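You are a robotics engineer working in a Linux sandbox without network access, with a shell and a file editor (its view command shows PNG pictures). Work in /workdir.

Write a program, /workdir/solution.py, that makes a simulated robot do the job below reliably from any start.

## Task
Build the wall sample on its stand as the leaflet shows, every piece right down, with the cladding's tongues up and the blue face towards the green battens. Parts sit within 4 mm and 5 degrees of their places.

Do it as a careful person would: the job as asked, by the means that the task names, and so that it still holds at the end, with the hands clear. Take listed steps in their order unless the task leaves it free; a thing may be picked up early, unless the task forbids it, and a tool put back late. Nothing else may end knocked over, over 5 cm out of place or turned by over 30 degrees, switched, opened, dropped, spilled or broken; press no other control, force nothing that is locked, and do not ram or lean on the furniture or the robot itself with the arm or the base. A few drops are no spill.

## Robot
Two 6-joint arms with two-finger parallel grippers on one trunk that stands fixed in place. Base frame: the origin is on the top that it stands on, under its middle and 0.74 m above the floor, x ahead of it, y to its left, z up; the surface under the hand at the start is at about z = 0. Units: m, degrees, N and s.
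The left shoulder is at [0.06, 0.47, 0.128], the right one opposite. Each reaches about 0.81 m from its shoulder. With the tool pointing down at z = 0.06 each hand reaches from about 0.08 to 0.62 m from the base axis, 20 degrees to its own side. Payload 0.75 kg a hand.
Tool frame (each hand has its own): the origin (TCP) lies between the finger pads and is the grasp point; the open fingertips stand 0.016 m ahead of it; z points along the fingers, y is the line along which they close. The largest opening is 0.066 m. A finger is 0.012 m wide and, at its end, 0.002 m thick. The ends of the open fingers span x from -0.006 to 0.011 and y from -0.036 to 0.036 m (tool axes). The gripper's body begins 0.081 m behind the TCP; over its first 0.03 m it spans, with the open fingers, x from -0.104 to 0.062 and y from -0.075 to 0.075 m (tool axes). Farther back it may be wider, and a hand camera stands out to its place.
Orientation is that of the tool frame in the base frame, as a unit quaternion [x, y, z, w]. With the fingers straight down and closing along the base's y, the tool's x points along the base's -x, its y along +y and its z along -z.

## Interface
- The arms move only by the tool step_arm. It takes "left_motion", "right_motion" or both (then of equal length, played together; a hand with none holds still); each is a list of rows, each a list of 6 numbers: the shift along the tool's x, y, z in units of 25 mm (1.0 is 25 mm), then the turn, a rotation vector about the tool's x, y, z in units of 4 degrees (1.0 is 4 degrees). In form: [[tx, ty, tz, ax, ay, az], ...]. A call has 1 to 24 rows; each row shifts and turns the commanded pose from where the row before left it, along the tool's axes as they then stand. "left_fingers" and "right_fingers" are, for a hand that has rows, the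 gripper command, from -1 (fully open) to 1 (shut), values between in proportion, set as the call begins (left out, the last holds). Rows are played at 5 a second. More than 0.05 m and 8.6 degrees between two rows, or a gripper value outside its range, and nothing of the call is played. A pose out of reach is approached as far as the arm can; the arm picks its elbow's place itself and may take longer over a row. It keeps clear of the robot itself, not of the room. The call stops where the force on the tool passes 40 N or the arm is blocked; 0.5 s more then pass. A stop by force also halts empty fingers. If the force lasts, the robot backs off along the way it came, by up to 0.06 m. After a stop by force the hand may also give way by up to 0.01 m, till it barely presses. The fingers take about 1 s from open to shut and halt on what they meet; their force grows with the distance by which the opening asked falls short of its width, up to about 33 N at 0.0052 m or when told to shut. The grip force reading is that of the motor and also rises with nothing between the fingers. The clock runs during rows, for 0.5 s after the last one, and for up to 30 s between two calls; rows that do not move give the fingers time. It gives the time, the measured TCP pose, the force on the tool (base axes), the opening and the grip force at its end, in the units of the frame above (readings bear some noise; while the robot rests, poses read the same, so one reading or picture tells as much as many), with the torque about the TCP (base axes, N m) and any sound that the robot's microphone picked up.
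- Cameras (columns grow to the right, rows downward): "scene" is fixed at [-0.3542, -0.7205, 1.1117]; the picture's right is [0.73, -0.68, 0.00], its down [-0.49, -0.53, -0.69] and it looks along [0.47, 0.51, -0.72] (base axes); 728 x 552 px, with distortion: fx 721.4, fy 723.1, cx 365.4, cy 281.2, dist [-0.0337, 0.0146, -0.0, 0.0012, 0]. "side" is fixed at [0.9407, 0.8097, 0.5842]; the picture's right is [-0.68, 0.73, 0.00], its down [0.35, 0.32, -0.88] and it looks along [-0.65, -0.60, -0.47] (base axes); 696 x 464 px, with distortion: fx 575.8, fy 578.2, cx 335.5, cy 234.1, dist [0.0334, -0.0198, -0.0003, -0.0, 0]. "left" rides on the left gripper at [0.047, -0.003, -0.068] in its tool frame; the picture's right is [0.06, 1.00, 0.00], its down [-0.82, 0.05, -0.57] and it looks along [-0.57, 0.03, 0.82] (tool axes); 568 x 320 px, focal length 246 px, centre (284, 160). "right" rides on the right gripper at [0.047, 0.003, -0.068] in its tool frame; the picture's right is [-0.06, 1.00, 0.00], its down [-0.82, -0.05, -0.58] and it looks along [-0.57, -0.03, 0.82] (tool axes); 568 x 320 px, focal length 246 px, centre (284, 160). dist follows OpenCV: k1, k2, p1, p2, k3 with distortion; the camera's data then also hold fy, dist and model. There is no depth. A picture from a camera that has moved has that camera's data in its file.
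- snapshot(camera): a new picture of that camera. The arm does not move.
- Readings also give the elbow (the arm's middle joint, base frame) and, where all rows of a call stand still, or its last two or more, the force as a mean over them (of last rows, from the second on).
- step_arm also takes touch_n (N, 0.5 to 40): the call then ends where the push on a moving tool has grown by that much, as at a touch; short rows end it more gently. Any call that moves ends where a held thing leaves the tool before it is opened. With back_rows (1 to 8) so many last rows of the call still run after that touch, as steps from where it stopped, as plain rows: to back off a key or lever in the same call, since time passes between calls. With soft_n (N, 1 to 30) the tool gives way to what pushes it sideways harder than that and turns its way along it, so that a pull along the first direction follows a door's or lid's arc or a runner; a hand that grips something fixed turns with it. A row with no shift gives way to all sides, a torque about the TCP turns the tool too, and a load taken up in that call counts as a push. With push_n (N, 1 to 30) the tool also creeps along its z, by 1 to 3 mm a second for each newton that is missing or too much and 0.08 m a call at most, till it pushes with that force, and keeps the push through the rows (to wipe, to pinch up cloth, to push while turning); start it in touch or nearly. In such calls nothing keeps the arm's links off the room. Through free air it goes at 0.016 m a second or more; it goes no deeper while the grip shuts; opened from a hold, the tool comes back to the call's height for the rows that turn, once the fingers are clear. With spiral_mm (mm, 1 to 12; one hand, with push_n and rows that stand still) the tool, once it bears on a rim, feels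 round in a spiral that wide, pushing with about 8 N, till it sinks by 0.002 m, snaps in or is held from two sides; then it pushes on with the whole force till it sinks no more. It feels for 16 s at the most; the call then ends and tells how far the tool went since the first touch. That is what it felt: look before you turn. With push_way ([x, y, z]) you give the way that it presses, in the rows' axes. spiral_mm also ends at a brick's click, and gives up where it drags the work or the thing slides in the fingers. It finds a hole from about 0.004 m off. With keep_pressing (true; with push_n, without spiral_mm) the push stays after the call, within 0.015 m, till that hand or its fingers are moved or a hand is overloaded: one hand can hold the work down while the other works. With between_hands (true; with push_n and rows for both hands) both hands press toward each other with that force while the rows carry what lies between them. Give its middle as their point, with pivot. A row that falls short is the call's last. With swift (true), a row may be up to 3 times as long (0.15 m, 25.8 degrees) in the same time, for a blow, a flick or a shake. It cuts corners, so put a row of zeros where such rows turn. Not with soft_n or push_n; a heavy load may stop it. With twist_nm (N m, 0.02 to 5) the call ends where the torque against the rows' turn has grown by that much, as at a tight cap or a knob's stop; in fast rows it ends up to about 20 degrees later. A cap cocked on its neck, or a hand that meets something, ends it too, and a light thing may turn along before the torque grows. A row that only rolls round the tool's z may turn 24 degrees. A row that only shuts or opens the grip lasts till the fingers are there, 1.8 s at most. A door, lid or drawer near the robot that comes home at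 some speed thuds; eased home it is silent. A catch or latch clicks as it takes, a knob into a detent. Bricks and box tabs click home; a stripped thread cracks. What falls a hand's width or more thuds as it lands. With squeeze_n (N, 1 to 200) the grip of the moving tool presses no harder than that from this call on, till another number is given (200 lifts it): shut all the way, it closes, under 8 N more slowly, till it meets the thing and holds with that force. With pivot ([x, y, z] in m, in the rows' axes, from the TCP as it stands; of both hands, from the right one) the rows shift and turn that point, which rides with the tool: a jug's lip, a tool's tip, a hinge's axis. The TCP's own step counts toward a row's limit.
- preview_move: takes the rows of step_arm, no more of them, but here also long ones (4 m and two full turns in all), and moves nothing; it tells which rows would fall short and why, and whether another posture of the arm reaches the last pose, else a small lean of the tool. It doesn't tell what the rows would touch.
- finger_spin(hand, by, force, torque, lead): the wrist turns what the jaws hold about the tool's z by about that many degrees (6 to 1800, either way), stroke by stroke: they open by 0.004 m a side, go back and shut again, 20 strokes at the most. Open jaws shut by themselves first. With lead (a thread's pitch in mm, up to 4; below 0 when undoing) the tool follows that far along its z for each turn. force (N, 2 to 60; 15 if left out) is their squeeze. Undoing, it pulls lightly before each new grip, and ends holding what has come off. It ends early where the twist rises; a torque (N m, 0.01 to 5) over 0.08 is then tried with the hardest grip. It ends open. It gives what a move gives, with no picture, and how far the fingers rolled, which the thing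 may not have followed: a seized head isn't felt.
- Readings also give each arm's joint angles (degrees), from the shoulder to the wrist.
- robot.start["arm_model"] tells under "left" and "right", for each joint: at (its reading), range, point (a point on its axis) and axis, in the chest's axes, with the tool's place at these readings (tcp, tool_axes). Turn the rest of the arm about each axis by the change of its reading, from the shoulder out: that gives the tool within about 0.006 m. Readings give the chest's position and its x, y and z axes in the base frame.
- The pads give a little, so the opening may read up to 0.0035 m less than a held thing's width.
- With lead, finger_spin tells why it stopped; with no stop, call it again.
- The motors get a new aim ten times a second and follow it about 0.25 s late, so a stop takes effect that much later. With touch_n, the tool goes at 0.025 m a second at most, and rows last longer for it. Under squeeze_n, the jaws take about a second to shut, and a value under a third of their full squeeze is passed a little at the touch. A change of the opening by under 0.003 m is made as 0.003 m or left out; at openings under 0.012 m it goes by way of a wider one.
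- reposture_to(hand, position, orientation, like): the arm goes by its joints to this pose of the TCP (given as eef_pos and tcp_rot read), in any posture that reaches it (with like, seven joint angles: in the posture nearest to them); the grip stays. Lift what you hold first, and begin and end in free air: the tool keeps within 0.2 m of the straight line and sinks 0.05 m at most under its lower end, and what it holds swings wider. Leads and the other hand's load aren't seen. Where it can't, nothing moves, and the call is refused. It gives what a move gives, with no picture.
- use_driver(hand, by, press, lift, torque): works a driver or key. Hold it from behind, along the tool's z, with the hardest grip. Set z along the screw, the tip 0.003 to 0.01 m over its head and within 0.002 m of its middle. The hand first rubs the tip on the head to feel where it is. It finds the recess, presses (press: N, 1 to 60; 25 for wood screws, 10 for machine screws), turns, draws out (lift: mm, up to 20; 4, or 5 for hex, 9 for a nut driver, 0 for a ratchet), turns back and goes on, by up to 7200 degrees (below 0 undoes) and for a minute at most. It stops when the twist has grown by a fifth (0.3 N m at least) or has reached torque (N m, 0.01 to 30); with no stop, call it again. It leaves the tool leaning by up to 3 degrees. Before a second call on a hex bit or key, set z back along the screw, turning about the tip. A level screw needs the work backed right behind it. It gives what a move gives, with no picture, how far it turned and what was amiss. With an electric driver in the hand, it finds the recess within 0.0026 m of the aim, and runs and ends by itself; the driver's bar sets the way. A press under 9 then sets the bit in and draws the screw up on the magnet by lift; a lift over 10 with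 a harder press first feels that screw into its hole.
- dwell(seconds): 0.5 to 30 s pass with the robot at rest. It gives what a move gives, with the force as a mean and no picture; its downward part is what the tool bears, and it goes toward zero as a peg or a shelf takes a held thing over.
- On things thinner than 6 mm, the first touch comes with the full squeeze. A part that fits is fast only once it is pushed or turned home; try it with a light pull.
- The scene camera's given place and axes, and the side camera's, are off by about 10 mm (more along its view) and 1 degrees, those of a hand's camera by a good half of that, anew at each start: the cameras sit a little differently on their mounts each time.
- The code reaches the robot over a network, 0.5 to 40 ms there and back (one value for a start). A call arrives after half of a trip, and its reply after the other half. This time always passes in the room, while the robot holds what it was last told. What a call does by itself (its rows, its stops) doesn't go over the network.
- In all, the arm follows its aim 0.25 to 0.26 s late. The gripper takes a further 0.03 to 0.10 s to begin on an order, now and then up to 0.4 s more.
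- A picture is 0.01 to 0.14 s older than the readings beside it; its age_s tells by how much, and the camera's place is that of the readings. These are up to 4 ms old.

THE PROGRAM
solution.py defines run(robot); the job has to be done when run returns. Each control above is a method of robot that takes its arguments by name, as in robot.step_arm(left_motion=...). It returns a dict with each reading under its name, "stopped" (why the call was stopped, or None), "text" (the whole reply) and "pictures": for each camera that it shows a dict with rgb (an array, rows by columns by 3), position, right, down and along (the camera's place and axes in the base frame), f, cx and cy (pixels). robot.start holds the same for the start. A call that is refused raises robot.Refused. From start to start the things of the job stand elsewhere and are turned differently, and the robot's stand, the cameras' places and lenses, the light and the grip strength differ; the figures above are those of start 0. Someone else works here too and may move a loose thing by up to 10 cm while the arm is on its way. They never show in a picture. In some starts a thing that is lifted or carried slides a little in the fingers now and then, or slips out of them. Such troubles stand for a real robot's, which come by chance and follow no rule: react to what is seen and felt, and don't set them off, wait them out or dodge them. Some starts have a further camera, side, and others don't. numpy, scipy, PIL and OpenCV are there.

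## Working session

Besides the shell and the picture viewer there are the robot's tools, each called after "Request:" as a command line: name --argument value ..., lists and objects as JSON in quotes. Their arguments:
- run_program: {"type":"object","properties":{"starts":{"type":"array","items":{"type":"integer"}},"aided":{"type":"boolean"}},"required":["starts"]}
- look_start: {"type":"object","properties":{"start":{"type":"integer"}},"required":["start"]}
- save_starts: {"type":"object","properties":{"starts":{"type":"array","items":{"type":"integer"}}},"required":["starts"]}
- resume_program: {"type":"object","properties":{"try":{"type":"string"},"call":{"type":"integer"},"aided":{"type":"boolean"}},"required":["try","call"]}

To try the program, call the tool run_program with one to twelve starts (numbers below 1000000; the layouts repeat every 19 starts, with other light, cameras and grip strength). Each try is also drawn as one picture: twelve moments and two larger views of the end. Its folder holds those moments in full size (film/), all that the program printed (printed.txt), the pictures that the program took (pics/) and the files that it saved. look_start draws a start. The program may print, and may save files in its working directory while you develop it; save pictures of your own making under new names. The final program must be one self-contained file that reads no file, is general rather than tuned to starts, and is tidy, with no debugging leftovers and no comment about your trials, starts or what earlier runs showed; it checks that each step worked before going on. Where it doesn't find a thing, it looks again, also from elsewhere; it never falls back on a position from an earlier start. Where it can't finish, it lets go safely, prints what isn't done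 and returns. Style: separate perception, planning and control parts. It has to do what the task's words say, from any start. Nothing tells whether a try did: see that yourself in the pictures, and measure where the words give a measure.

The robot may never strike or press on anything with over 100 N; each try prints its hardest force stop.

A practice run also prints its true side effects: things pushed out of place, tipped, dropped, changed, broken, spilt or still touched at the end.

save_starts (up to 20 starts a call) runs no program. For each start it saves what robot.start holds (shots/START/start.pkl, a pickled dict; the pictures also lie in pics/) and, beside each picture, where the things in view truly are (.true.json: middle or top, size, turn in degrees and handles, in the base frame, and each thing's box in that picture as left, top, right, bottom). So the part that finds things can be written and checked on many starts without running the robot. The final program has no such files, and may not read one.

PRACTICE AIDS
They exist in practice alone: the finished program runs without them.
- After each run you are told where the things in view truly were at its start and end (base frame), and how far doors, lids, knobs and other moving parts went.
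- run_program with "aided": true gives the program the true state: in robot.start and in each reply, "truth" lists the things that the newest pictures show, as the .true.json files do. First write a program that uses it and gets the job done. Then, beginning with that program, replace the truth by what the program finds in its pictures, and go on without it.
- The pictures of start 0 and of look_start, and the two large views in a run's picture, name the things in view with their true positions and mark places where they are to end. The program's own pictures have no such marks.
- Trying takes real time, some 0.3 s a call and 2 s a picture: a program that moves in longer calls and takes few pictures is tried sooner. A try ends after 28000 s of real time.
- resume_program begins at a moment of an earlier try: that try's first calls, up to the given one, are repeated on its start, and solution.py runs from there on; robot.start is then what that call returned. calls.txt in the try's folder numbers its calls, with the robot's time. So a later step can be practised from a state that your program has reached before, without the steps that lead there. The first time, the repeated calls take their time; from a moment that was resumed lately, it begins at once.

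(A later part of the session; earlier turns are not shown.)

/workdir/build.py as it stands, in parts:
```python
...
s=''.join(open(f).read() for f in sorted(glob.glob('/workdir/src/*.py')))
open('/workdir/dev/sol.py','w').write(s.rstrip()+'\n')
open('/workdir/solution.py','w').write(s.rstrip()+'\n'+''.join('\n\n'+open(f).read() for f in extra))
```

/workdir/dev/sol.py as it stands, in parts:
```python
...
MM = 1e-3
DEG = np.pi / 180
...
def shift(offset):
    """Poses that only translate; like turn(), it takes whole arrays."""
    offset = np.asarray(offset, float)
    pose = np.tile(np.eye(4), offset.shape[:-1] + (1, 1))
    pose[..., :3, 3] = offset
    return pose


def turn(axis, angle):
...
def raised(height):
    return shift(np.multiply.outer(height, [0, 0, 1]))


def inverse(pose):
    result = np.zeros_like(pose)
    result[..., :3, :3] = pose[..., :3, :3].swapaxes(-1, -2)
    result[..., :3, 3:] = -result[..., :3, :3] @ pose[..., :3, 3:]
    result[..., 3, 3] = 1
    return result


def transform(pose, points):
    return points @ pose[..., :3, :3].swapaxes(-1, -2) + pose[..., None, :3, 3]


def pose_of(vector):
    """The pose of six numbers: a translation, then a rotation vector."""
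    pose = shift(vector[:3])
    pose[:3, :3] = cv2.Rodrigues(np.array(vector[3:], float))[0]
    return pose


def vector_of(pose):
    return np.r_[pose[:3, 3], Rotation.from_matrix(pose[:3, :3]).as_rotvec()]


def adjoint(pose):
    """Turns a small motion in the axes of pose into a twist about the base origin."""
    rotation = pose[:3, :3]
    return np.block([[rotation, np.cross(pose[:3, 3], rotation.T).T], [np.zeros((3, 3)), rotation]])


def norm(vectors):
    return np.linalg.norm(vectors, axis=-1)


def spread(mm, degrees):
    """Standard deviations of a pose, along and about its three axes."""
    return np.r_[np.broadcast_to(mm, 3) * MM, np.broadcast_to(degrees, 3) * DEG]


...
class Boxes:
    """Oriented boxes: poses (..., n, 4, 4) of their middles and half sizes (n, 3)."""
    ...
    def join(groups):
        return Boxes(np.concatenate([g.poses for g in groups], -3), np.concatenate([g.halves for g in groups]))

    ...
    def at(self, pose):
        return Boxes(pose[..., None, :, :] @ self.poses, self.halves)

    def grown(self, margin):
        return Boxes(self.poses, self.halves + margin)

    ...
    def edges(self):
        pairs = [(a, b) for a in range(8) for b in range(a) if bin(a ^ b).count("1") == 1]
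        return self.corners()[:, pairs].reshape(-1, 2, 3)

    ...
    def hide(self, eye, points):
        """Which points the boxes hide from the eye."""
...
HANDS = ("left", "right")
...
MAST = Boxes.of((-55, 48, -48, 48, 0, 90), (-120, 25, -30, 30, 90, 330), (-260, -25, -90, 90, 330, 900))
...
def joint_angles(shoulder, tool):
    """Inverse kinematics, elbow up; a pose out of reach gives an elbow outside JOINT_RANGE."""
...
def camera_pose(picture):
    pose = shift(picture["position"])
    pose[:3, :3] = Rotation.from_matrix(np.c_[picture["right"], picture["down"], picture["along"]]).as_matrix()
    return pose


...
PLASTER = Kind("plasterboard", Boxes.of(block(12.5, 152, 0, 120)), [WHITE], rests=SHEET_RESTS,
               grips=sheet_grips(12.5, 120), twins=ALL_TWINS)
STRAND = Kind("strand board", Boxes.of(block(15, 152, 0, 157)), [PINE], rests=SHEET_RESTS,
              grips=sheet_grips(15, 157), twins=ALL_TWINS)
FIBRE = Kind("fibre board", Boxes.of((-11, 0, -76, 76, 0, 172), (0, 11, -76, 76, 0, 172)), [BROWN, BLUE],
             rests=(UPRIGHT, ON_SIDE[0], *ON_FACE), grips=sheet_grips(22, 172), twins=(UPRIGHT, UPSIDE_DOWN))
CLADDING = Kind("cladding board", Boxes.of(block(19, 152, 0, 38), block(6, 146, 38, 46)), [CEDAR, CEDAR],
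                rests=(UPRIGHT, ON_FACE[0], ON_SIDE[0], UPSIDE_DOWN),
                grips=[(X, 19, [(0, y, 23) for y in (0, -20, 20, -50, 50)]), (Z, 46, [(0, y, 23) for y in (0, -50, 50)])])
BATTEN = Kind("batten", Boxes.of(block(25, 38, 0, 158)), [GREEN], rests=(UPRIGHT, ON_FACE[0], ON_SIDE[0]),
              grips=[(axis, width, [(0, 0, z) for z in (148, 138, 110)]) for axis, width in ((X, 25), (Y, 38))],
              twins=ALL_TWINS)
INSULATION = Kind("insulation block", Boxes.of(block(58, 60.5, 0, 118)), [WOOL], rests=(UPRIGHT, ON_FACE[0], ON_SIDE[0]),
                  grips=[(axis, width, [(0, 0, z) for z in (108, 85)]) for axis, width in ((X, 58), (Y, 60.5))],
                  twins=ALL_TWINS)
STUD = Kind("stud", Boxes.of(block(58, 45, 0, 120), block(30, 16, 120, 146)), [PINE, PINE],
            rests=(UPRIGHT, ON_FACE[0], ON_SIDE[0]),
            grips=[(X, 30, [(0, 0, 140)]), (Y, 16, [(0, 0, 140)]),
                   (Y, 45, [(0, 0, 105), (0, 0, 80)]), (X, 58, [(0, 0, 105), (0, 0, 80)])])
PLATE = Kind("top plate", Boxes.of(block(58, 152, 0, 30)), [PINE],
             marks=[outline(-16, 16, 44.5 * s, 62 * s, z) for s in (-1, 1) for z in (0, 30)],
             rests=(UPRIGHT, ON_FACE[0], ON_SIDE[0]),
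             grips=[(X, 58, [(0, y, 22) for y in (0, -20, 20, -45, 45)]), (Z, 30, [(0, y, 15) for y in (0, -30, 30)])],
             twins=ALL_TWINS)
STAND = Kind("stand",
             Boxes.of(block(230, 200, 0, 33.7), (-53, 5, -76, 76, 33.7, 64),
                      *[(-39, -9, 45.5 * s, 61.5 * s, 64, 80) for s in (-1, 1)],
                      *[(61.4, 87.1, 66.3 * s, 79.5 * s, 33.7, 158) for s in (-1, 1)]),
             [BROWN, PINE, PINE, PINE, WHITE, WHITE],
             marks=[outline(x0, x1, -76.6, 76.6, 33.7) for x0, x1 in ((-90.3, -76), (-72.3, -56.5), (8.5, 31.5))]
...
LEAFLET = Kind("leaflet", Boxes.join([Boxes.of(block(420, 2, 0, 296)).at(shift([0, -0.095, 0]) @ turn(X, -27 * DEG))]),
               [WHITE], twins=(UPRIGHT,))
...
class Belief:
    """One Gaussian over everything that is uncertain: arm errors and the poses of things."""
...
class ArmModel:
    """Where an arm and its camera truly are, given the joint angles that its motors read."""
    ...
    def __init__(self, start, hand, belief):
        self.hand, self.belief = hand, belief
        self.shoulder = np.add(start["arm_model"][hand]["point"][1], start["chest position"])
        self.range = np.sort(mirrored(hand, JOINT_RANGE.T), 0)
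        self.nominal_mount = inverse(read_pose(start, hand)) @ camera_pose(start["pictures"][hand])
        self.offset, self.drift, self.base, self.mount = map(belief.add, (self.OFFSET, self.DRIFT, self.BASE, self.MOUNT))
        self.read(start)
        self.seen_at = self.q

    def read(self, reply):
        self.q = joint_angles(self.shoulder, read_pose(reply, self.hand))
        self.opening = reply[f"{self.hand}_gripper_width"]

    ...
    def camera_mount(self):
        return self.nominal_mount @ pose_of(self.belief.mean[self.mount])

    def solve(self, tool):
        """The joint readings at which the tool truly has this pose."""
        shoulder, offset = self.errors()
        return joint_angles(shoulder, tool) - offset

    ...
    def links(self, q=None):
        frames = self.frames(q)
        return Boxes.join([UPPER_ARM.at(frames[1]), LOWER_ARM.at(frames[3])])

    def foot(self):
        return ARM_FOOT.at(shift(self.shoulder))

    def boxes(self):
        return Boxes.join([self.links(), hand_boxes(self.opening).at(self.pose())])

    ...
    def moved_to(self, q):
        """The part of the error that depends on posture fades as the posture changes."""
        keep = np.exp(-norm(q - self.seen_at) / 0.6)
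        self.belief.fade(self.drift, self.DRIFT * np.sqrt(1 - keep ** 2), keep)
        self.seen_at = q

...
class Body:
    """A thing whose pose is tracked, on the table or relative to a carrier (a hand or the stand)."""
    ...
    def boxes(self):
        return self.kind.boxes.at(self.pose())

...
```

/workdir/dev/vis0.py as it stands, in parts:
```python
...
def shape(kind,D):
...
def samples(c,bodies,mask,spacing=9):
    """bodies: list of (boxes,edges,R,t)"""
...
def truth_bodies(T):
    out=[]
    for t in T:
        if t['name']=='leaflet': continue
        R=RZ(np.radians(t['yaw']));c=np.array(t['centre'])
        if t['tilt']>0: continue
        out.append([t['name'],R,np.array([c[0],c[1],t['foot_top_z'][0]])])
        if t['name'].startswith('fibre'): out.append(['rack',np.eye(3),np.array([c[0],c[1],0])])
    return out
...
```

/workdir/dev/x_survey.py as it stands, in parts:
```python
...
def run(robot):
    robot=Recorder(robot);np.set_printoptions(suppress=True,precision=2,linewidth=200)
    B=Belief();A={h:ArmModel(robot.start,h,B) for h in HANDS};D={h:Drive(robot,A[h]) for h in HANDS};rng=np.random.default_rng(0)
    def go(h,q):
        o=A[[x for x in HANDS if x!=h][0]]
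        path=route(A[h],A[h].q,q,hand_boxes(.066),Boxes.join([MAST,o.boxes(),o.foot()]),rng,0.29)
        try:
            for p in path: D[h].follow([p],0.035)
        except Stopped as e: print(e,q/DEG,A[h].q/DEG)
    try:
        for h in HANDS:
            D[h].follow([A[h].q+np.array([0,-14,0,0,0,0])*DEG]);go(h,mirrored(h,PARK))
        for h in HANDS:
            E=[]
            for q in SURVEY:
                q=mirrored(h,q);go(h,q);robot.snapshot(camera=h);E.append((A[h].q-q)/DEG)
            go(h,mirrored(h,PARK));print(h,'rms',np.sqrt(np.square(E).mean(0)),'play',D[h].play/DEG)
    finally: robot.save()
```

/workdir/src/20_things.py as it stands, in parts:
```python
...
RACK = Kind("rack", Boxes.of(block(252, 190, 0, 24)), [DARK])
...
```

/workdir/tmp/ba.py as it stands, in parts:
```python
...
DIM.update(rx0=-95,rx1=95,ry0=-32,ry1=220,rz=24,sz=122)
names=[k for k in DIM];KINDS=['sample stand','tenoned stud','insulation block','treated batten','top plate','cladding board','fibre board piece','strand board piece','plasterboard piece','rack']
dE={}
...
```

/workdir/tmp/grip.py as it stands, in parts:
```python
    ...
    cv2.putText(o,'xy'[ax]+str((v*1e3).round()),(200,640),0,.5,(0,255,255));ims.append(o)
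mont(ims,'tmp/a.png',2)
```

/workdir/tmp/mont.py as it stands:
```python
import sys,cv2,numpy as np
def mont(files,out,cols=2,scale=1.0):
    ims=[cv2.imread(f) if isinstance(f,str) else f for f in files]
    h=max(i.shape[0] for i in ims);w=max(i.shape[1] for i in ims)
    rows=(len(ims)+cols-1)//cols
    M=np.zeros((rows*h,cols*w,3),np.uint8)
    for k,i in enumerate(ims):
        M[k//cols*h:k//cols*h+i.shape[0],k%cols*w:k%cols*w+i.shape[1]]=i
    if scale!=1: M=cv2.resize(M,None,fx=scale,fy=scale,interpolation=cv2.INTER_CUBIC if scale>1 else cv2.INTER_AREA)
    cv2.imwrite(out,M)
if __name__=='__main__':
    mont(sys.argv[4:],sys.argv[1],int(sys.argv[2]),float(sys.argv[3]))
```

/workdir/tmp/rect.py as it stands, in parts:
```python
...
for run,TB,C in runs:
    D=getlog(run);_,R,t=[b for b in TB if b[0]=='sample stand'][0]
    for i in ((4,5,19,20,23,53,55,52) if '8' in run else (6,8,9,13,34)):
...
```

```bash
cd /workdir; cat > src/35_edges.py <<'E'
# ---- Pictures and edges --------------------------------------------------------------

FINGER_OUTLINE = np.array([(x, y, z) for x0, x1, thick, z in ((-6.5, 8.5, 3, 17), (-23, 23, 19, -32), (-29, 29, 26, -50))
                           for x in (x0, x1) for y in (-0.3, thick)]) * MM
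SAMPLE_SPACING = 8


class View:
    """A hand camera's picture, with the postures that both arms had when it was taken."""

    def __init__(self, picture, arm, other):
        self.arm, self.opening = arm, arm.opening
        self.q = joint_angles(arm.shoulder, camera_pose(picture) @ inverse(arm.nominal_mount))
        self.robot = Boxes.join([other.boxes().grown(0.003), other.foot(), arm.foot(), arm.links(), MAST])
        self.lens = np.array([[picture["f"], 0, picture["cx"] - 0.5],
                              [0, picture.get("fy", picture["f"]), picture["cy"] - 0.5], [0, 0, 1]])
        rgb = picture["rgb"]
        if "dist" in picture:
            rgb = cv2.undistort(rgb, self.lens, np.array(picture["dist"], float))
        self.image = cv2.GaussianBlur(rgb.astype(np.float32) / 255, (0, 0), 0.5)
        self.refresh()

    def refresh(self):
        """Takes on the present calibration."""
        mount = self.arm.camera_mount()
        self.camera = self.arm.pose(self.q) @ mount
        covered = np.zeros(self.image.shape[:2], np.uint8)
        for side in (-1, 1):
            finger = (FINGER_OUTLINE + [0, self.opening / 2, 0]) * [1, side, 1]
            cv2.fillConvexPoly(covered, cv2.convexHull(self.pixels(transform(inverse(mount), finger)).astype(np.int32)), 1)
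        self.usable = cv2.dilate(covered, np.ones((9, 9), np.uint8), borderType=cv2.BORDER_CONSTANT, borderValue=1) == 0

    def jacobian(self):
        result = self.arm.jacobian(self.q)
        result[:, self.arm.mount] = adjoint(self.arm.pose(self.q) @ self.arm.camera_mount())
        return result

    def pixels(self, local):
        return (local / np.maximum(local[:, 2:], 0.005)) @ self.lens[:2].T

    def locate(self, points, occluders):
        """Pixels of points in the base frame, and which of them are in plain sight."""
        pixels = self.pixels(transform(inverse(self.camera), points))
        columns, rows = np.clip(pixels.round(), 0, np.array(self.usable.shape[::-1]) - 1).astype(int).T
        seen = self.usable[rows, columns] & ((points - self.camera[:3, 3]) @ self.camera[:3, 2] > 0.02)
        if seen.any():
            seen[seen] = ~Boxes.join([occluders, self.robot]).hide(self.camera[:3, 3], points[seen])
        return pixels, seen


@dataclass
class EdgeSamples:
    """Short pieces of a thing's edges as a view should show them."""
    pixels: np.ndarray
    along: np.ndarray   # half of each piece, in pixels
    normal: np.ndarray
    slope: np.ndarray   # pixels across the edge for a small motion of the thing, in its own axes
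    weight: np.ndarray  # inverse variance of a piece that is found


def edge_samples(view, kind, pose, occluders):
    eye = transform(inverse(pose), view.camera[None, :3, 3])[0]
    rays = kind.edges - eye
    depth, focal = norm(rays), view.lens[0, 0]
    angle = norm(rays[:, 0] / depth[:, :1] - rays[:, 1] / depth[:, 1:])
    count = np.minimum(np.round(angle * focal / SAMPLE_SPACING), 40).astype(int)
    edge = np.repeat(np.arange(len(count)), count)
    share = (np.arange(len(edge)) - (np.cumsum(count) - count)[edge] + np.array([[0.15], [0.85]])) / count[edge]
    share = share * depth[edge, 0] / (share * depth[edge, 0] + (1 - share) * depth[edge, 1])
    ends = kind.edges[edge, 0] + share[..., None] * (kind.edges[edge, 1] - kind.edges[edge, 0])

    solid = Boxes.join([occluders, kind.boxes.at(pose)]).grown(-0.3 * MM)
    pixels, seen = view.locate(transform(pose, ends.reshape(-1, 3)), solid)
    seen = seen.reshape(2, -1).all(0)
    pixels, points, edge = pixels.reshape(2, -1, 2)[:, seen], ends.mean(0)[seen], edge[seen]
    along, pixels = (pixels[1] - pixels[0]) / 2, pixels.mean(0)
    tangent = along / norm(along)[:, None]
    normal = tangent[:, ::-1] * [-1, 1]

    to_camera = inverse(view.camera) @ pose
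    local = transform(to_camera, points)
    push = focal / local[:, 2:] * np.c_[normal, -(normal * local[:, :2]).sum(1) / local[:, 2]] @ to_camera[:3, :3]

    apart = pixels[None] - pixels[:, None]
    crowded = ((np.abs((apart * normal[:, None]).sum(2)) < 2.5) & (np.abs(tangent @ tangent.T) > 0.9)
               & (np.abs((apart * tangent[:, None]).sum(2)) < 0.75 * SAMPLE_SPACING) & (edge[:, None] != edge)).any(1)
    shared = 0.2 ** 2 + (0.3 * MM * norm(push)) ** 2 + 0.6 ** 2 * crowded
    weight = 1 / (0.3 ** 2 + shared * np.bincount(edge, minlength=1)[edge])
    return EdgeSamples(pixels, along, normal, np.c_[push, np.cross(points, push)], weight)


def edge_peaks(image, samples, radius):
    """For each sample, the offsets across it and how clearly an edge lies at each of them."""
    steps = np.arange(-radius - 1, radius + 2)
    grid = (samples.pixels[:, None, None] + steps[:, None, None] * samples.normal[:, None, None]
            + np.linspace(-1, 1, 5)[:, None] * samples.along[:, None, None]).astype(np.float32)
    profile = cv2.remap(image, grid.reshape(len(grid), -1, 2), None, cv2.INTER_LINEAR, borderMode=cv2.BORDER_REPLICATE)
    profile = profile.reshape(len(grid), len(steps), 5, 3).mean(2)
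    step = norm(profile[:, 2:] - profile[:, :-2])
    contrast = step / ((profile[:, 2:] + profile[:, :-2]).mean(2) / 2 + 0.15)
    before, after = np.roll(step, 1, 1), np.roll(step, -1, 1)
    peak = (step > before) & (step >= after)
    peak[:, [0, -1]] = False
    fraction = np.clip(0.5 * (after - before) / np.maximum(2 * step - after - before, 1e-6), -0.5, 0.5)
    return steps[1:-1] + fraction, peak * contrast ** 2 / (contrast ** 2 + 0.18 ** 2)


def nearest_peaks(offsets, clarity, expected, width):
    """The peak that best fits each expected offset (..., n), and how well it does."""
    merit = clarity * np.exp(-0.5 * ((offsets - expected[..., None]) / width) ** 2)
    return offsets[np.arange(len(offsets)), merit.argmax(-1)], merit.max(-1)


def best_motion(slope, prior, offsets, clarity, weight, rng):
    """The motion that lays most samples on edges, in units of the prior's spread around its mean."""
    radius = offsets.shape[1] // 2
    reach = np.linalg.svd(slope, compute_uv=False) / np.sqrt(len(slope))
    tries = rng.normal(size=(int(min(40 * np.prod(np.maximum(reach / 1.2, 1)), 12000)), 6))
    tries[0] = 0
    if len(tries) > 40:
        steps = np.arange(2 * radius + 1)
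        field = (clarity[..., None] * np.exp(-0.5 * ((steps[:, None] - steps) / 2.2) ** 2)).max(1)
        some = np.arange(0, len(slope), 1 + len(slope) // 250)
        cells = np.clip(np.rint((prior + tries) @ slope[some].T).astype(int) + radius, 0, 2 * radius)
        tries = tries[np.argsort(0.5 * (tries ** 2).sum(1) - field[some, cells].sum(1))[:40]]
    motions = prior + tries[:40 if reach[0] > 1.2 else 6]
    for width in (2.5, 1.8, 1.3, 1.0, 1.0):
        found, merit = nearest_peaks(offsets, clarity, motions @ slope.T, width)
        pull = (merit * weight / width ** 2)[..., None] * slope
        motions = np.linalg.solve(slope.T @ pull + np.eye(6), ((pull * found[..., None]).sum(1) + prior)[..., None])[..., 0]
    return motions[np.argmax(merit.sum(1) - ((motions - prior) ** 2).sum(1))]


@dataclass
class Fit:
    """A pose that lays a thing's edges on those of pictures."""
    pose: np.ndarray
    count: int = 0                  # edge samples in sight
    quality: float = 0.0            # how well they lie on edges, from 0 to 1
    information: np.ndarray = None  # normal equations for a motion in the thing's own axes
    gradient: np.ndarray = None


def fit_pose(views, kind, expected, cov, occluders, rng):
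    """Searches around the expected pose, as far as its covariance (in its own axes) allows."""
    values, axes = np.linalg.eigh(cov)
    root = axes * np.sqrt(np.maximum(values, 1e-12))
    pose = expected
    for scale in (1.0, 0.2, 0.0):
        sampled = [(view, edge_samples(view, kind, pose, occluders)) for view in views]
        sampled = [(view, samples) for view, samples in sampled if len(samples.weight)]
        if sum(len(samples.weight) for _, samples in sampled) < 8:
            return Fit(expected)
        slope = np.concatenate([samples.slope for _, samples in sampled])
        weight = np.concatenate([samples.weight for _, samples in sampled])
        radius = int(min(4 + 2.5 * scale * np.percentile(norm(slope @ root), 90), 44))
        offsets, clarity = map(np.concatenate, zip(*[edge_peaks(view.image, samples, radius) for view, samples in sampled]))
        if scale == 1:
            pose = pose @ pose_of(root @ best_motion(slope @ root, np.zeros(6), offsets, clarity, weight, rng))
        elif scale:
            prior, motion = np.linalg.solve(root, vector_of(inverse(pose) @ expected)), np.zeros(6)
            for width in (2.0, 1.4, 1.0, 1.0):
                found, merit = nearest_peaks(offsets, clarity, slope @ root @ motion, width)
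                pull = (merit * weight)[:, None] * slope @ root
                motion = np.linalg.solve(pull.T @ slope @ root + np.eye(6), pull.T @ found + prior)
            pose = pose @ pose_of(root @ motion)
    found, merit = nearest_peaks(offsets, clarity, np.zeros(len(weight)), 1.0)
    pull = (merit * weight)[:, None] * slope
    return Fit(pose, len(merit), merit.mean(), pull.T @ slope, pull.T @ found)


def relative_jacobian(view, body):
    """The body's motion against the camera, in the body's axes, for a change of each uncertain number."""
    return adjoint(inverse(body.pose())) @ (body.jacobian() - view.jacobian())


def absorb(belief, view, body, fit):
    """Iterated Kalman update with the pose that the fit gives the body relative to the camera."""
    seen, prior = inverse(view.camera) @ fit.pose, belief.mean.copy()
    for _ in range(3):
        slope = relative_jacobian(view, body)
        camera = view.arm.pose(view.q) @ view.arm.camera_mount()
        miss = vector_of(inverse(camera @ seen) @ body.pose()) + slope @ (prior - belief.mean)
        gain = belief.cov @ slope.T @ np.linalg.inv(np.eye(6) + fit.information @ slope @ belief.cov @ slope.T)
        belief.mean = prior + gain @ (fit.gradient - fit.information @ miss)
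    belief.cov -= gain @ fit.information @ slope @ belief.cov
    belief.cov = (belief.cov + belief.cov.T) / 2
    view.refresh()


E
cat > dev/off.py <<'E'
"""offline helpers"""
import sys,glob,pickle,time,os;sys.path[:0]=['/workdir/dev','/workdir/tmp']
os.environ.setdefault('OMP_NUM_THREADS','1');os.environ.setdefault('OPENBLAS_NUM_THREADS','1')
os.system('cd /workdir; cat src/*.py > dev/sol.py')
from sol import *
import sol
from mont import mont
np.set_printoptions(suppress=True,precision=2,linewidth=220)
KIND={'sample stand':STAND,'plasterboard piece':PLASTER,'strand board piece':STRAND,'fibre board piece':FIBRE,'treated batten':BATTEN,'tenoned stud':STUD,'insulation block':INSULATION,'top plate':PLATE,'cladding board':CLADDING,'leaflet':LEAFLET}
STARTS=[s for s in range(19) if s!=7]
def survey_log(s): return pickle.load(open(glob.glob(f'/workdir/runs/01[012]_start{s}/log.pkl')[0],'rb'))
def truths(D):
    T={}
    for r in [D['start']]+[l[2] for l in D['log']]:
        for t in r.get('truth',[]): T[(t['name'],tuple(t['centre']))]=t
    return [t for t in T.values() if t['name'] in KIND]
def true_pose(t):
    k=KIND[t['name']];c=np.array(t['centre']);R=turn(Z,t['yaw']*DEG)
    if t['tilt']==0: return shift([c[0],c[1],t['foot_top_z'][0]])@R
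    if k is STRAND: return shift(c)@R@turn(Y,t['tilt']*DEG)@shift(-k.middle)
    return None
def make_views(D,arms):
    V=[]
    for name,k,r in D['log']:
        if name=='snapshot':
            h=k['camera'];V.append(View(r['pictures'][h],arms[h],arms[HANDS[h=='left']]))
        else:
            for a in arms.values(): a.read(r)
    return V
def draw(view,items,k=1.0,gamma=.75):
    """items: (kind,pose)"""
    o=cv2.resize((255*view.image[...,::-1].clip(0,1)**gamma*(.6+.4*view.usable[...,None])).astype(np.uint8),None,fx=k,fy=k,interpolation=cv2.INTER_CUBIC)
    for i,(kind,pose) in enumerate(items):
        S=edge_samples(view,kind,pose,Boxes.join([MAST]+[a.boxes.at(b) for j,(a,b) in enumerate(items) if j!=i]))
        if not len(S.weight): continue
        m=nearest_peaks(*edge_peaks(view.image,S,4),np.zeros(len(S.weight)),1.)[1]
        for u,h,w in zip(S.pixels,S.along,m):
            cv2.line(o,tuple((((u-h*.6)+.5)*k*16-8).astype(int)),tuple((((u+h*.6)+.5)*k*16-8).astype(int)),(0,255,0) if w>.25 else (0,0,255),1,cv2.LINE_AA,4)
    return o
E
cat > tmp/cal_truth.py <<'E'
import sys;sys.path.insert(0,'/workdir/dev')
from off import *
def cal(s):
    D=survey_log(s);B=Belief();arms={h:ArmModel(D['start'],h,B) for h in HANDS};V=make_views(D,arms);rng=np.random.default_rng(0)
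    bodies=[]
    for t in truths(D):
        p=true_pose(t)
        if p is None or t['name']=='leaflet': continue
        bodies.append(Body(KIND[t['name']],B,p,spread([5,5,.3],[.1,.1,1])))
    def occ(b): return Boxes.join([o.boxes() for o in bodies if o is not b])
    st=[b for b in bodies if b.kind is STAND][0];Q=[]
    for v in sorted(V,key=lambda v:-len(edge_samples(v,STAND,st.pose(),occ(st)).weight)):
        v.arm.moved_to(v.q);v.refresh();A=relative_jacobian(v,st);f=fit_pose([v],STAND,st.pose(),A@B.cov@A.T,occ(st),rng);Q.append((f.count,round(float(f.quality),2)))
        if f.count>60 and f.quality>.42: absorb(B,v,st,f)
    R={}
    for v in V:
        v.arm.moved_to(v.q);v.refresh()
        for b in bodies:
            A=relative_jacobian(v,b);f=fit_pose([v],b.kind,b.pose(),A@B.cov@A.T,occ(b),rng)
            if f.count>20: R.setdefault(b.kind.name,[]).append(f.quality)
            if f.count>20 and f.quality>.4: absorb(B,v,b,f)
    for v in V: v.refresh()
    return D,B,arms,V,bodies,Q,R
if __name__=='__main__':
  for s in map(int,sys.argv[1:]):
    t=time.time();D,B,arms,V,bodies,Q,R=cal(s);print(s,round(time.time()-t,1),Q[:14]);print({k:np.percentile(v,[10,50]).round(2).tolist() for k,v in R.items()})
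    for a in arms.values(): print(B.mean[a.offset]/DEG,B.mean[a.base]/MM,B.mean[a.mount]/spread(1,1),np.sqrt(np.diag(B.cov))[a.mount]/spread(1,1))
    print(np.array([B.mean[b.slot][[0,1,5]]/[MM,MM,DEG] for b in bodies]).T)
  mont([draw(v,[(b.kind,b.pose()) for b in bodies]) for v in [V[i] for i in(4,5,7,11,19,20,22,25,26)]],'tmp/a.png',3)
E
python3 tmp/cal_truth.py 8 13
```

```text
8 9.0 [(234, 0.72), (236, 0.69), (197, 0.69), (194, 0.71), (212, 0.76), (199, 0.76), (193, 0.74), (160, 0.78), (182, 0.77), (193, 0.72), (158, 0.81), (153, 0.65), (157, 0.75), (116, 0.79)]
{'strand board': [0.64, 0.72], 'batten': [0.79, 0.85], 'stand': [0.68, 0.75], 'cladding board': [0.61, 0.76], 'plasterboard': [0.78, 0.83], 'fibre board': [0.62, 0.72], 'stud': [0.64, 0.7], 'insulation block': [0.64, 0.69], 'top plate': [0.79, 0.87]}
[-1.06 -0.05 -0.3   4.16 -0.32 -1.79] [-0.19 -2.46 -1.35] [-2.12  6.58 -2.15 -0.24 -0.12 -0.31] [0.57 0.39 0.57 0.04 0.39 0.55]
[-0.36 -0.27 -0.07  1.73 -2.32 -0.88] [-3.36  0.08 -0.57] [-4.7  -3.04 -2.34  0.33 -0.2  -0.19] [0.64 0.39 0.55 0.04 0.38 0.55]
[[ 2.82  1.55  1.43  1.79  4.75  1.    4.31  4.75  4.31  3.54  4.58  4.06]
 [ 1.85  2.13  2.19  1.91  2.06  2.66  1.97  3.21  1.22  1.43  1.5   2.72]
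 [ 0.69  0.18  0.33  0.27  0.3   0.23 -0.37 -0.07  0.51  0.31  0.15  0.53]]
13 7.9 [(237, 0.69), (232, 0.81), (212, 0.79), (206, 0.72), (206, 0.65), (190, 0.78), (179, 0.73), (157, 0.68), (178, 0.77), (120, 0.8), (124, 0.64), (118, 0.79), (112, 0.72), (87, 0.76)]
{'strand board': [0.54, 0.78], 'batten': [0.71, 0.78], 'stud': [0.62, 0.67], 'stand': [0.65, 0.72], 'fibre board': [0.54, 0.71], 'top plate': [0.74, 0.78], 'plasterboard': [0.72, 0.85], 'cladding board': [0.58, 0.63], 'insulation block': [0.64, 0.7]}
[ 0.22  0.15 -0.12 -0.18  1.19 -1.93] [ 0.77 -0.44  0.34] [-1.64 -4.1  -4.79  0.75  0.56  0.18] [0.67 0.39 0.59 0.04 0.38 0.55]
[ 0.24  0.16 -0.37 -0.44  0.92 -0.16] [ 0.27  0.13 -0.17] [ 3.6   3.41  7.71 -0.12 -0.23 -0.14] [0.54 0.37 0.54 0.04 0.39 0.55]
[[-1.04 -1.12 -1.39 -1.18 -1.89 -0.75 -1.87 -0.32 -0.38 -0.57 -1.17  0.46]
 [ 0.22  0.49  0.73  0.54  1.29  0.63  1.23  0.23  0.74 -0.74 -0.24 -0.6 ]
 [ 0.46 -0.04  0.11  0.08 -0.74  0.18  0.09 -0.28 -0.01 -0.12 -0.01 -0.09]]
```

View /workdir/tmp/a.png

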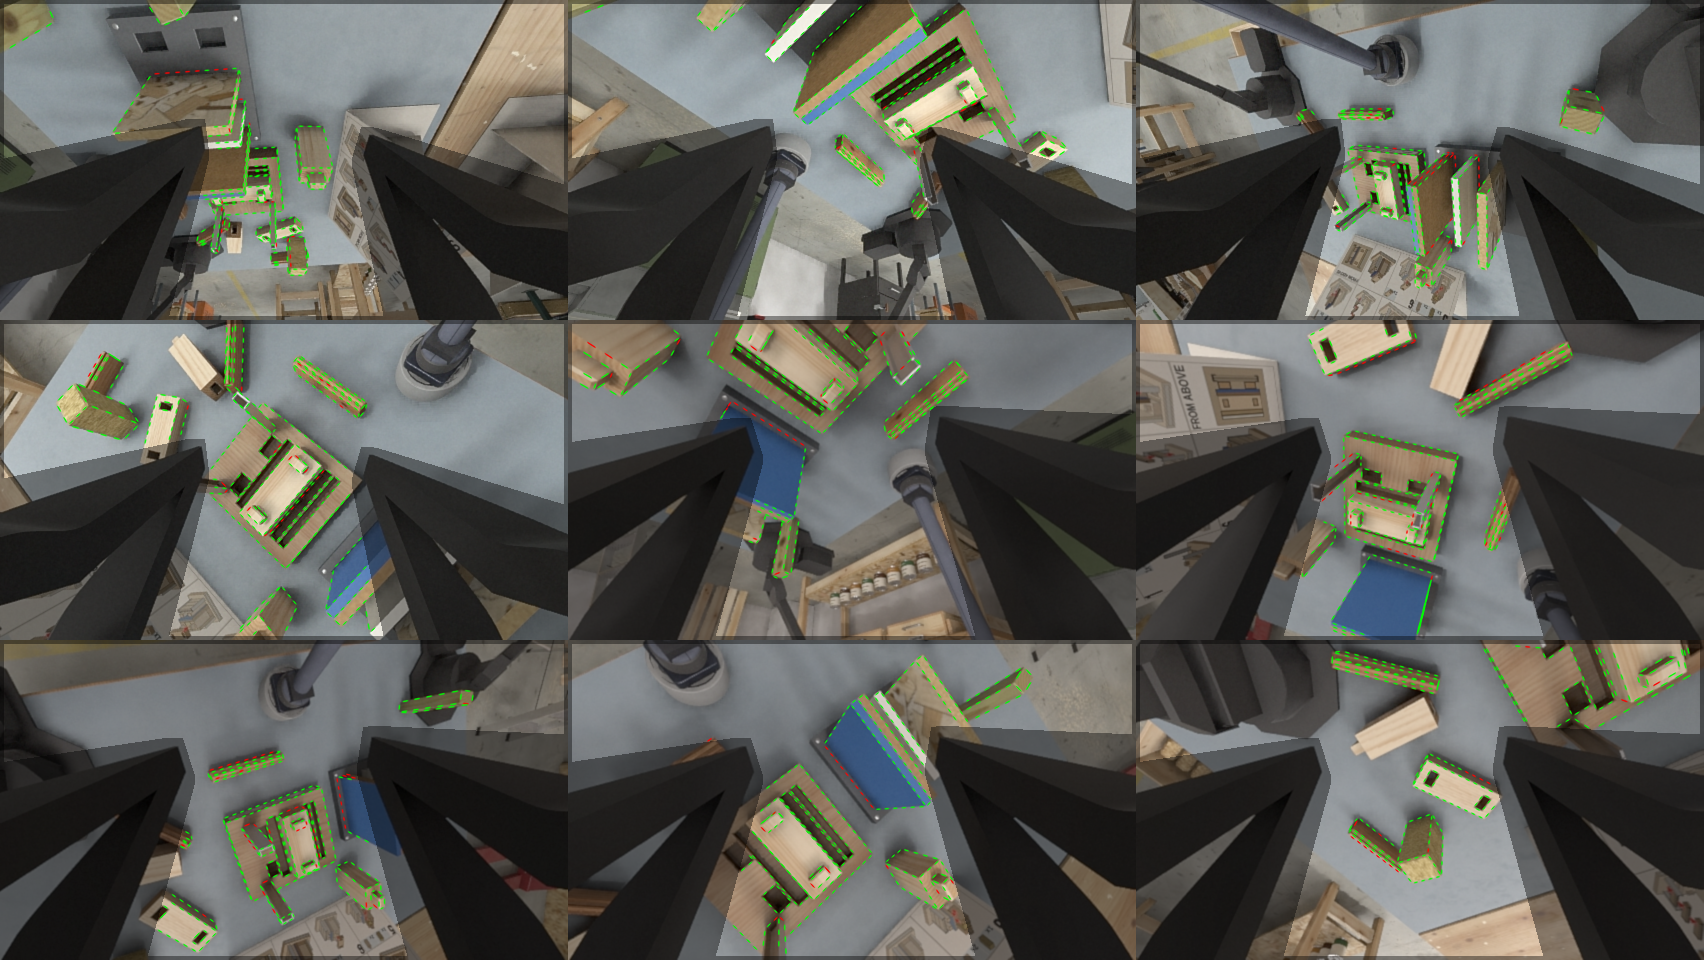

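```bash
cd /workdir; cat > tmp/coltrain.py <<'E'
import sys;sys.path.insert(0,'/workdir/dev')
from off import *
from cal_truth import cal
from multiprocessing import Pool
def faces(kind,rng,n=250):
    out=[];lab=[]
    for i,(P,H) in enumerate(zip(kind.boxes.poses,kind.boxes.halves)):
        ar=np.array([H[1]*H[2],H[0]*H[2],H[0]*H[1]]);m=int(ar.sum()/1e-4*6)+5;m=min(m,n)
        p=rng.uniform(-1,1,(m,3))*np.maximum(H-.003,0);ax=rng.choice(3,m,p=ar/ar.sum());p[np.arange(m),ax]=(H[ax]+.0005)*rng.choice([-1,1],m);out.append(transform(P,p));lab+=[i]*m
    return np.concatenate(out),np.array(lab)
def work(s):
    D,B,arms,V,bodies,Q,R=cal(s);rng=np.random.default_rng(0);items=[(b.kind,b.pose()) for b in bodies]
    f=[p for k,p in items if k is FIBRE][0];items.append((RACK,shift([0,0,-f[2,3]])@f@shift([-.094,0,0])))
    for t in truths(D):
        if t['name']=='leaflet': items.append((LEAFLET,true_pose(t)))
    occ=Boxes.join([k.boxes.at(p) for k,p in items]);out=[]
    for vi,v in enumerate(V):
        def get(P,name,o=occ):
            px,seen=v.locate(P,o);px=px[seen].round().astype(int)
            for c in cv2.blur(v.image,(3,3))[px[:,1],px[:,0]]: out.append((s,v.arm.hand,vi,name,*c))
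        get(np.c_[rng.uniform(0,.52,300),rng.uniform(-.62,.62,300),np.zeros(300)],'table',occ.grown(.003).at(raised(.0031)))
        for k,p in items:
            P,l=faces(k,rng)
            for i in set(l): get(transform(p,P[l==i]),k.name+str(i))
    pickle.dump(([(k.name,p) for k,p in items],B.mean,B.cov),open(f'/workdir/tmp/cal{s}.pkl','wb'))
    return s,Q[:12],out
if __name__=='__main__':
    res=Pool(2).map(work,STARTS,1);A=[]
    for s,Q,o in res: print(s,min(q for n,q in Q if n>60),end='; ');A+=o
    pickle.dump((np.array([a[0]*2+(a[1]=='left') for a in A]),np.array([a[2] for a in A]),np.array([a[3] for a in A]),np.array([a[4:] for a in A],np.float32)),open('tmp/col.pkl','wb'))
E
time python3 tmp/coltrain.py
cat > tmp/colan.py <<'E'
import pickle,numpy as np,cv2
np.set_printoptions(suppress=True,precision=2,linewidth=220)
cam,vi,name,c=pickle.load(open('tmp/col.pkl','rb'));L=np.log(c+.02);F=np.zeros_like(L)
for k in np.unique(cam):
    m=cam==k;t=np.median(L[m&(name=='table')],0);F[m]=L[m]-t
    if k<9: print(k,np.exp(t)*255,np.array([np.median(L[m&(name=='table')&(vi==j)][:,1])-t[1] for j in np.unique(vi[m])]))
F=np.c_[F[:,0]-F[:,1],F[:,2]-F[:,1],F.mean(1)]
im=np.zeros((900,1500,3),np.uint8)+255;rng=np.random.default_rng(0)
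for i,n in enumerate(np.unique(name)):
    f=F[name==n];print(n.ljust(20),len(f),np.median(f,0),1.48*np.median(np.abs(f-np.median(f,0)),0),np.percentile(f[:,2],[3,97]))
    col=cv2.cvtColor(np.uint8([[[i*37%180,255,120+i%2*120]]]),cv2.COLOR_HSV2BGR)[0,0].tolist()
    for p in f[rng.integers(0,len(f),700)]:
        cv2.circle(im,(int(300+p[0]*450),int(300-p[1]*500)),1,col,-1);cv2.circle(im,(int(1200+p[2]*170),int(300-p[1]*500)),1,col,-1)
    cv2.putText(im,n,(5,400+i*22),0,.6,col,2)
cv2.imwrite('tmp/a.png',im)
E
python3 tmp/colan.py
```

```text
0 0.61; 1 0.65; 2 0.7; 3 0.69; 4 0.57; 5 0.62; 6 0.67; 8 0.65; 9 0.7; 10 0.61; 11 0.73; 12 0.61; 13 0.64; 14 0.64; 15 0.66; 16 0.56; 17 0.64; 18 0.58; 0 [112.65 121.3  122.44] [ 0.05  0.12  0.19  0.02 -0.06 -0.09 -0.03 -0.07 -0.11  0.12 -0.05 -0.02  0.02  0.11]
1 [132.01 142.09 141.84] [ 0.11  0.16 -0.01  0.01 -0.03 -0.1   0.    0.05  0.02  0.11 -0.05 -0.09  0.16  0.09]
2 [118.64 124.88 131.73] [ 0.08  0.18 -0.03  0.03 -0.   -0.11 -0.03 -0.02 -0.05  0.13  0.09 -0.1   0.05  0.16]
3 [116.88 129.93 138.92] [-0.06  0.04  0.03 -0.    0.02  0.03  0.02 -0.06  0.03  0.01 -0.02  0.01 -0.02  0.03]
4 [137.18 148.41 154.22] [ 0.07  0.02  0.09 -0.03 -0.07 -0.12  0.02 -0.07 -0.    0.13  0.03 -0.15  0.06  0.09]
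5 [160.38 180.03 182.92] [ 0.07  0.03  0.06  0.07  0.02 -0.03 -0.03 -0.07  0.03 -0.06  0.01 -0.08 -0.05  0.02]
6 [117.92 129.77 136.48] [ 0.02  0.09  0.12  0.06 -0.12 -0.12 -0.   -0.03  0.02  0.13 -0.06 -0.01  0.07  0.22]
7 [129.91 142.43 147.87] [ 0.06  0.01 -0.09 -0.02 -0.04  0.11 -0.01 -0.01  0.11 -0.04 -0.04  0.03  0.02  0.01]
8 [102.84 108.49 110.75] [-0.02  0.14 -0.07 -0.05  0.02 -0.01  0.09 -0.04 -0.05 -0.01  0.03  0.01  0.13  0.23]
batten0              20129 [ 0.11 -0.43 -0.51] [0.04 0.08 0.34] [-1.12 -0.01]
cladding board0      35686 [ 0.4  -0.38 -0.64] [0.07 0.12 0.32] [-1.21 -0.08]
cladding board1      11960 [ 0.41 -0.42 -0.22] [0.05 0.06 0.22] [-0.66  0.1 ]
fibre board0         9842 [ 0.34 -0.46 -0.75] [0.03 0.05 0.29] [-1.55 -0.  ]
fibre board1         12069 [-0.41  0.43 -0.66] [0.07 0.03 0.17] [-1.09 -0.08]
insulation block0    21530 [ 0.19 -0.47 -0.29] [0.03 0.05 0.33] [-0.79  0.26]
leaflet0             13038 [ 0.12 -0.1   0.04] [0.03 0.03 0.24] [-0.57  0.32]
plasterboard0        8525 [ 0.12 -0.14 -0.35] [0.04 0.09 0.31] [-0.9   0.54]
rack0                9531 [ 0.05 -0.02 -0.68] [0.03 0.03 0.39] [-1.5 -0.2]
stand0               17806 [ 0.28 -0.3  -0.4 ] [0.05 0.05 0.39] [-1.59 -0.02]
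stand1               21235 [ 0.23 -0.26  0.03] [0.05 0.06 0.4 ] [-0.85  0.42]
stand2               2475 [ 0.22 -0.27  0.05] [0.06 0.07 0.38] [-0.71  0.45]
stand3               2880 [ 0.23 -0.27 -0.  ] [0.07 0.07 0.44] [-0.7   0.45]
stand4               7742 [ 0.19 -0.16 -0.42] [0.09 0.12 0.27] [-1.19 -0.02]
stand5               9541 [ 0.19 -0.17 -0.45] [0.1  0.13 0.29] [-1.12 -0.  ]
strand board0        13282 [ 0.18 -0.25 -0.3 ] [0.05 0.09 0.35] [-0.98  0.18]
stud0                45857 [ 0.2  -0.24 -0.19] [0.04 0.05 0.23] [-0.69  0.21]
stud1                5715 [ 0.25 -0.29 -0.1 ] [0.04 0.04 0.34] [-0.67  0.31]
table                31971 [-0.  0.  0.] [0.01 0.01 0.12] [-0.44  0.2 ]
top plate0           18640 [ 0.19 -0.23  0.2 ] [0.03 0.03 0.34] [-0.96  0.48]
real	1m35.483s
user	3m1.048s
sys	0m2.555s
```

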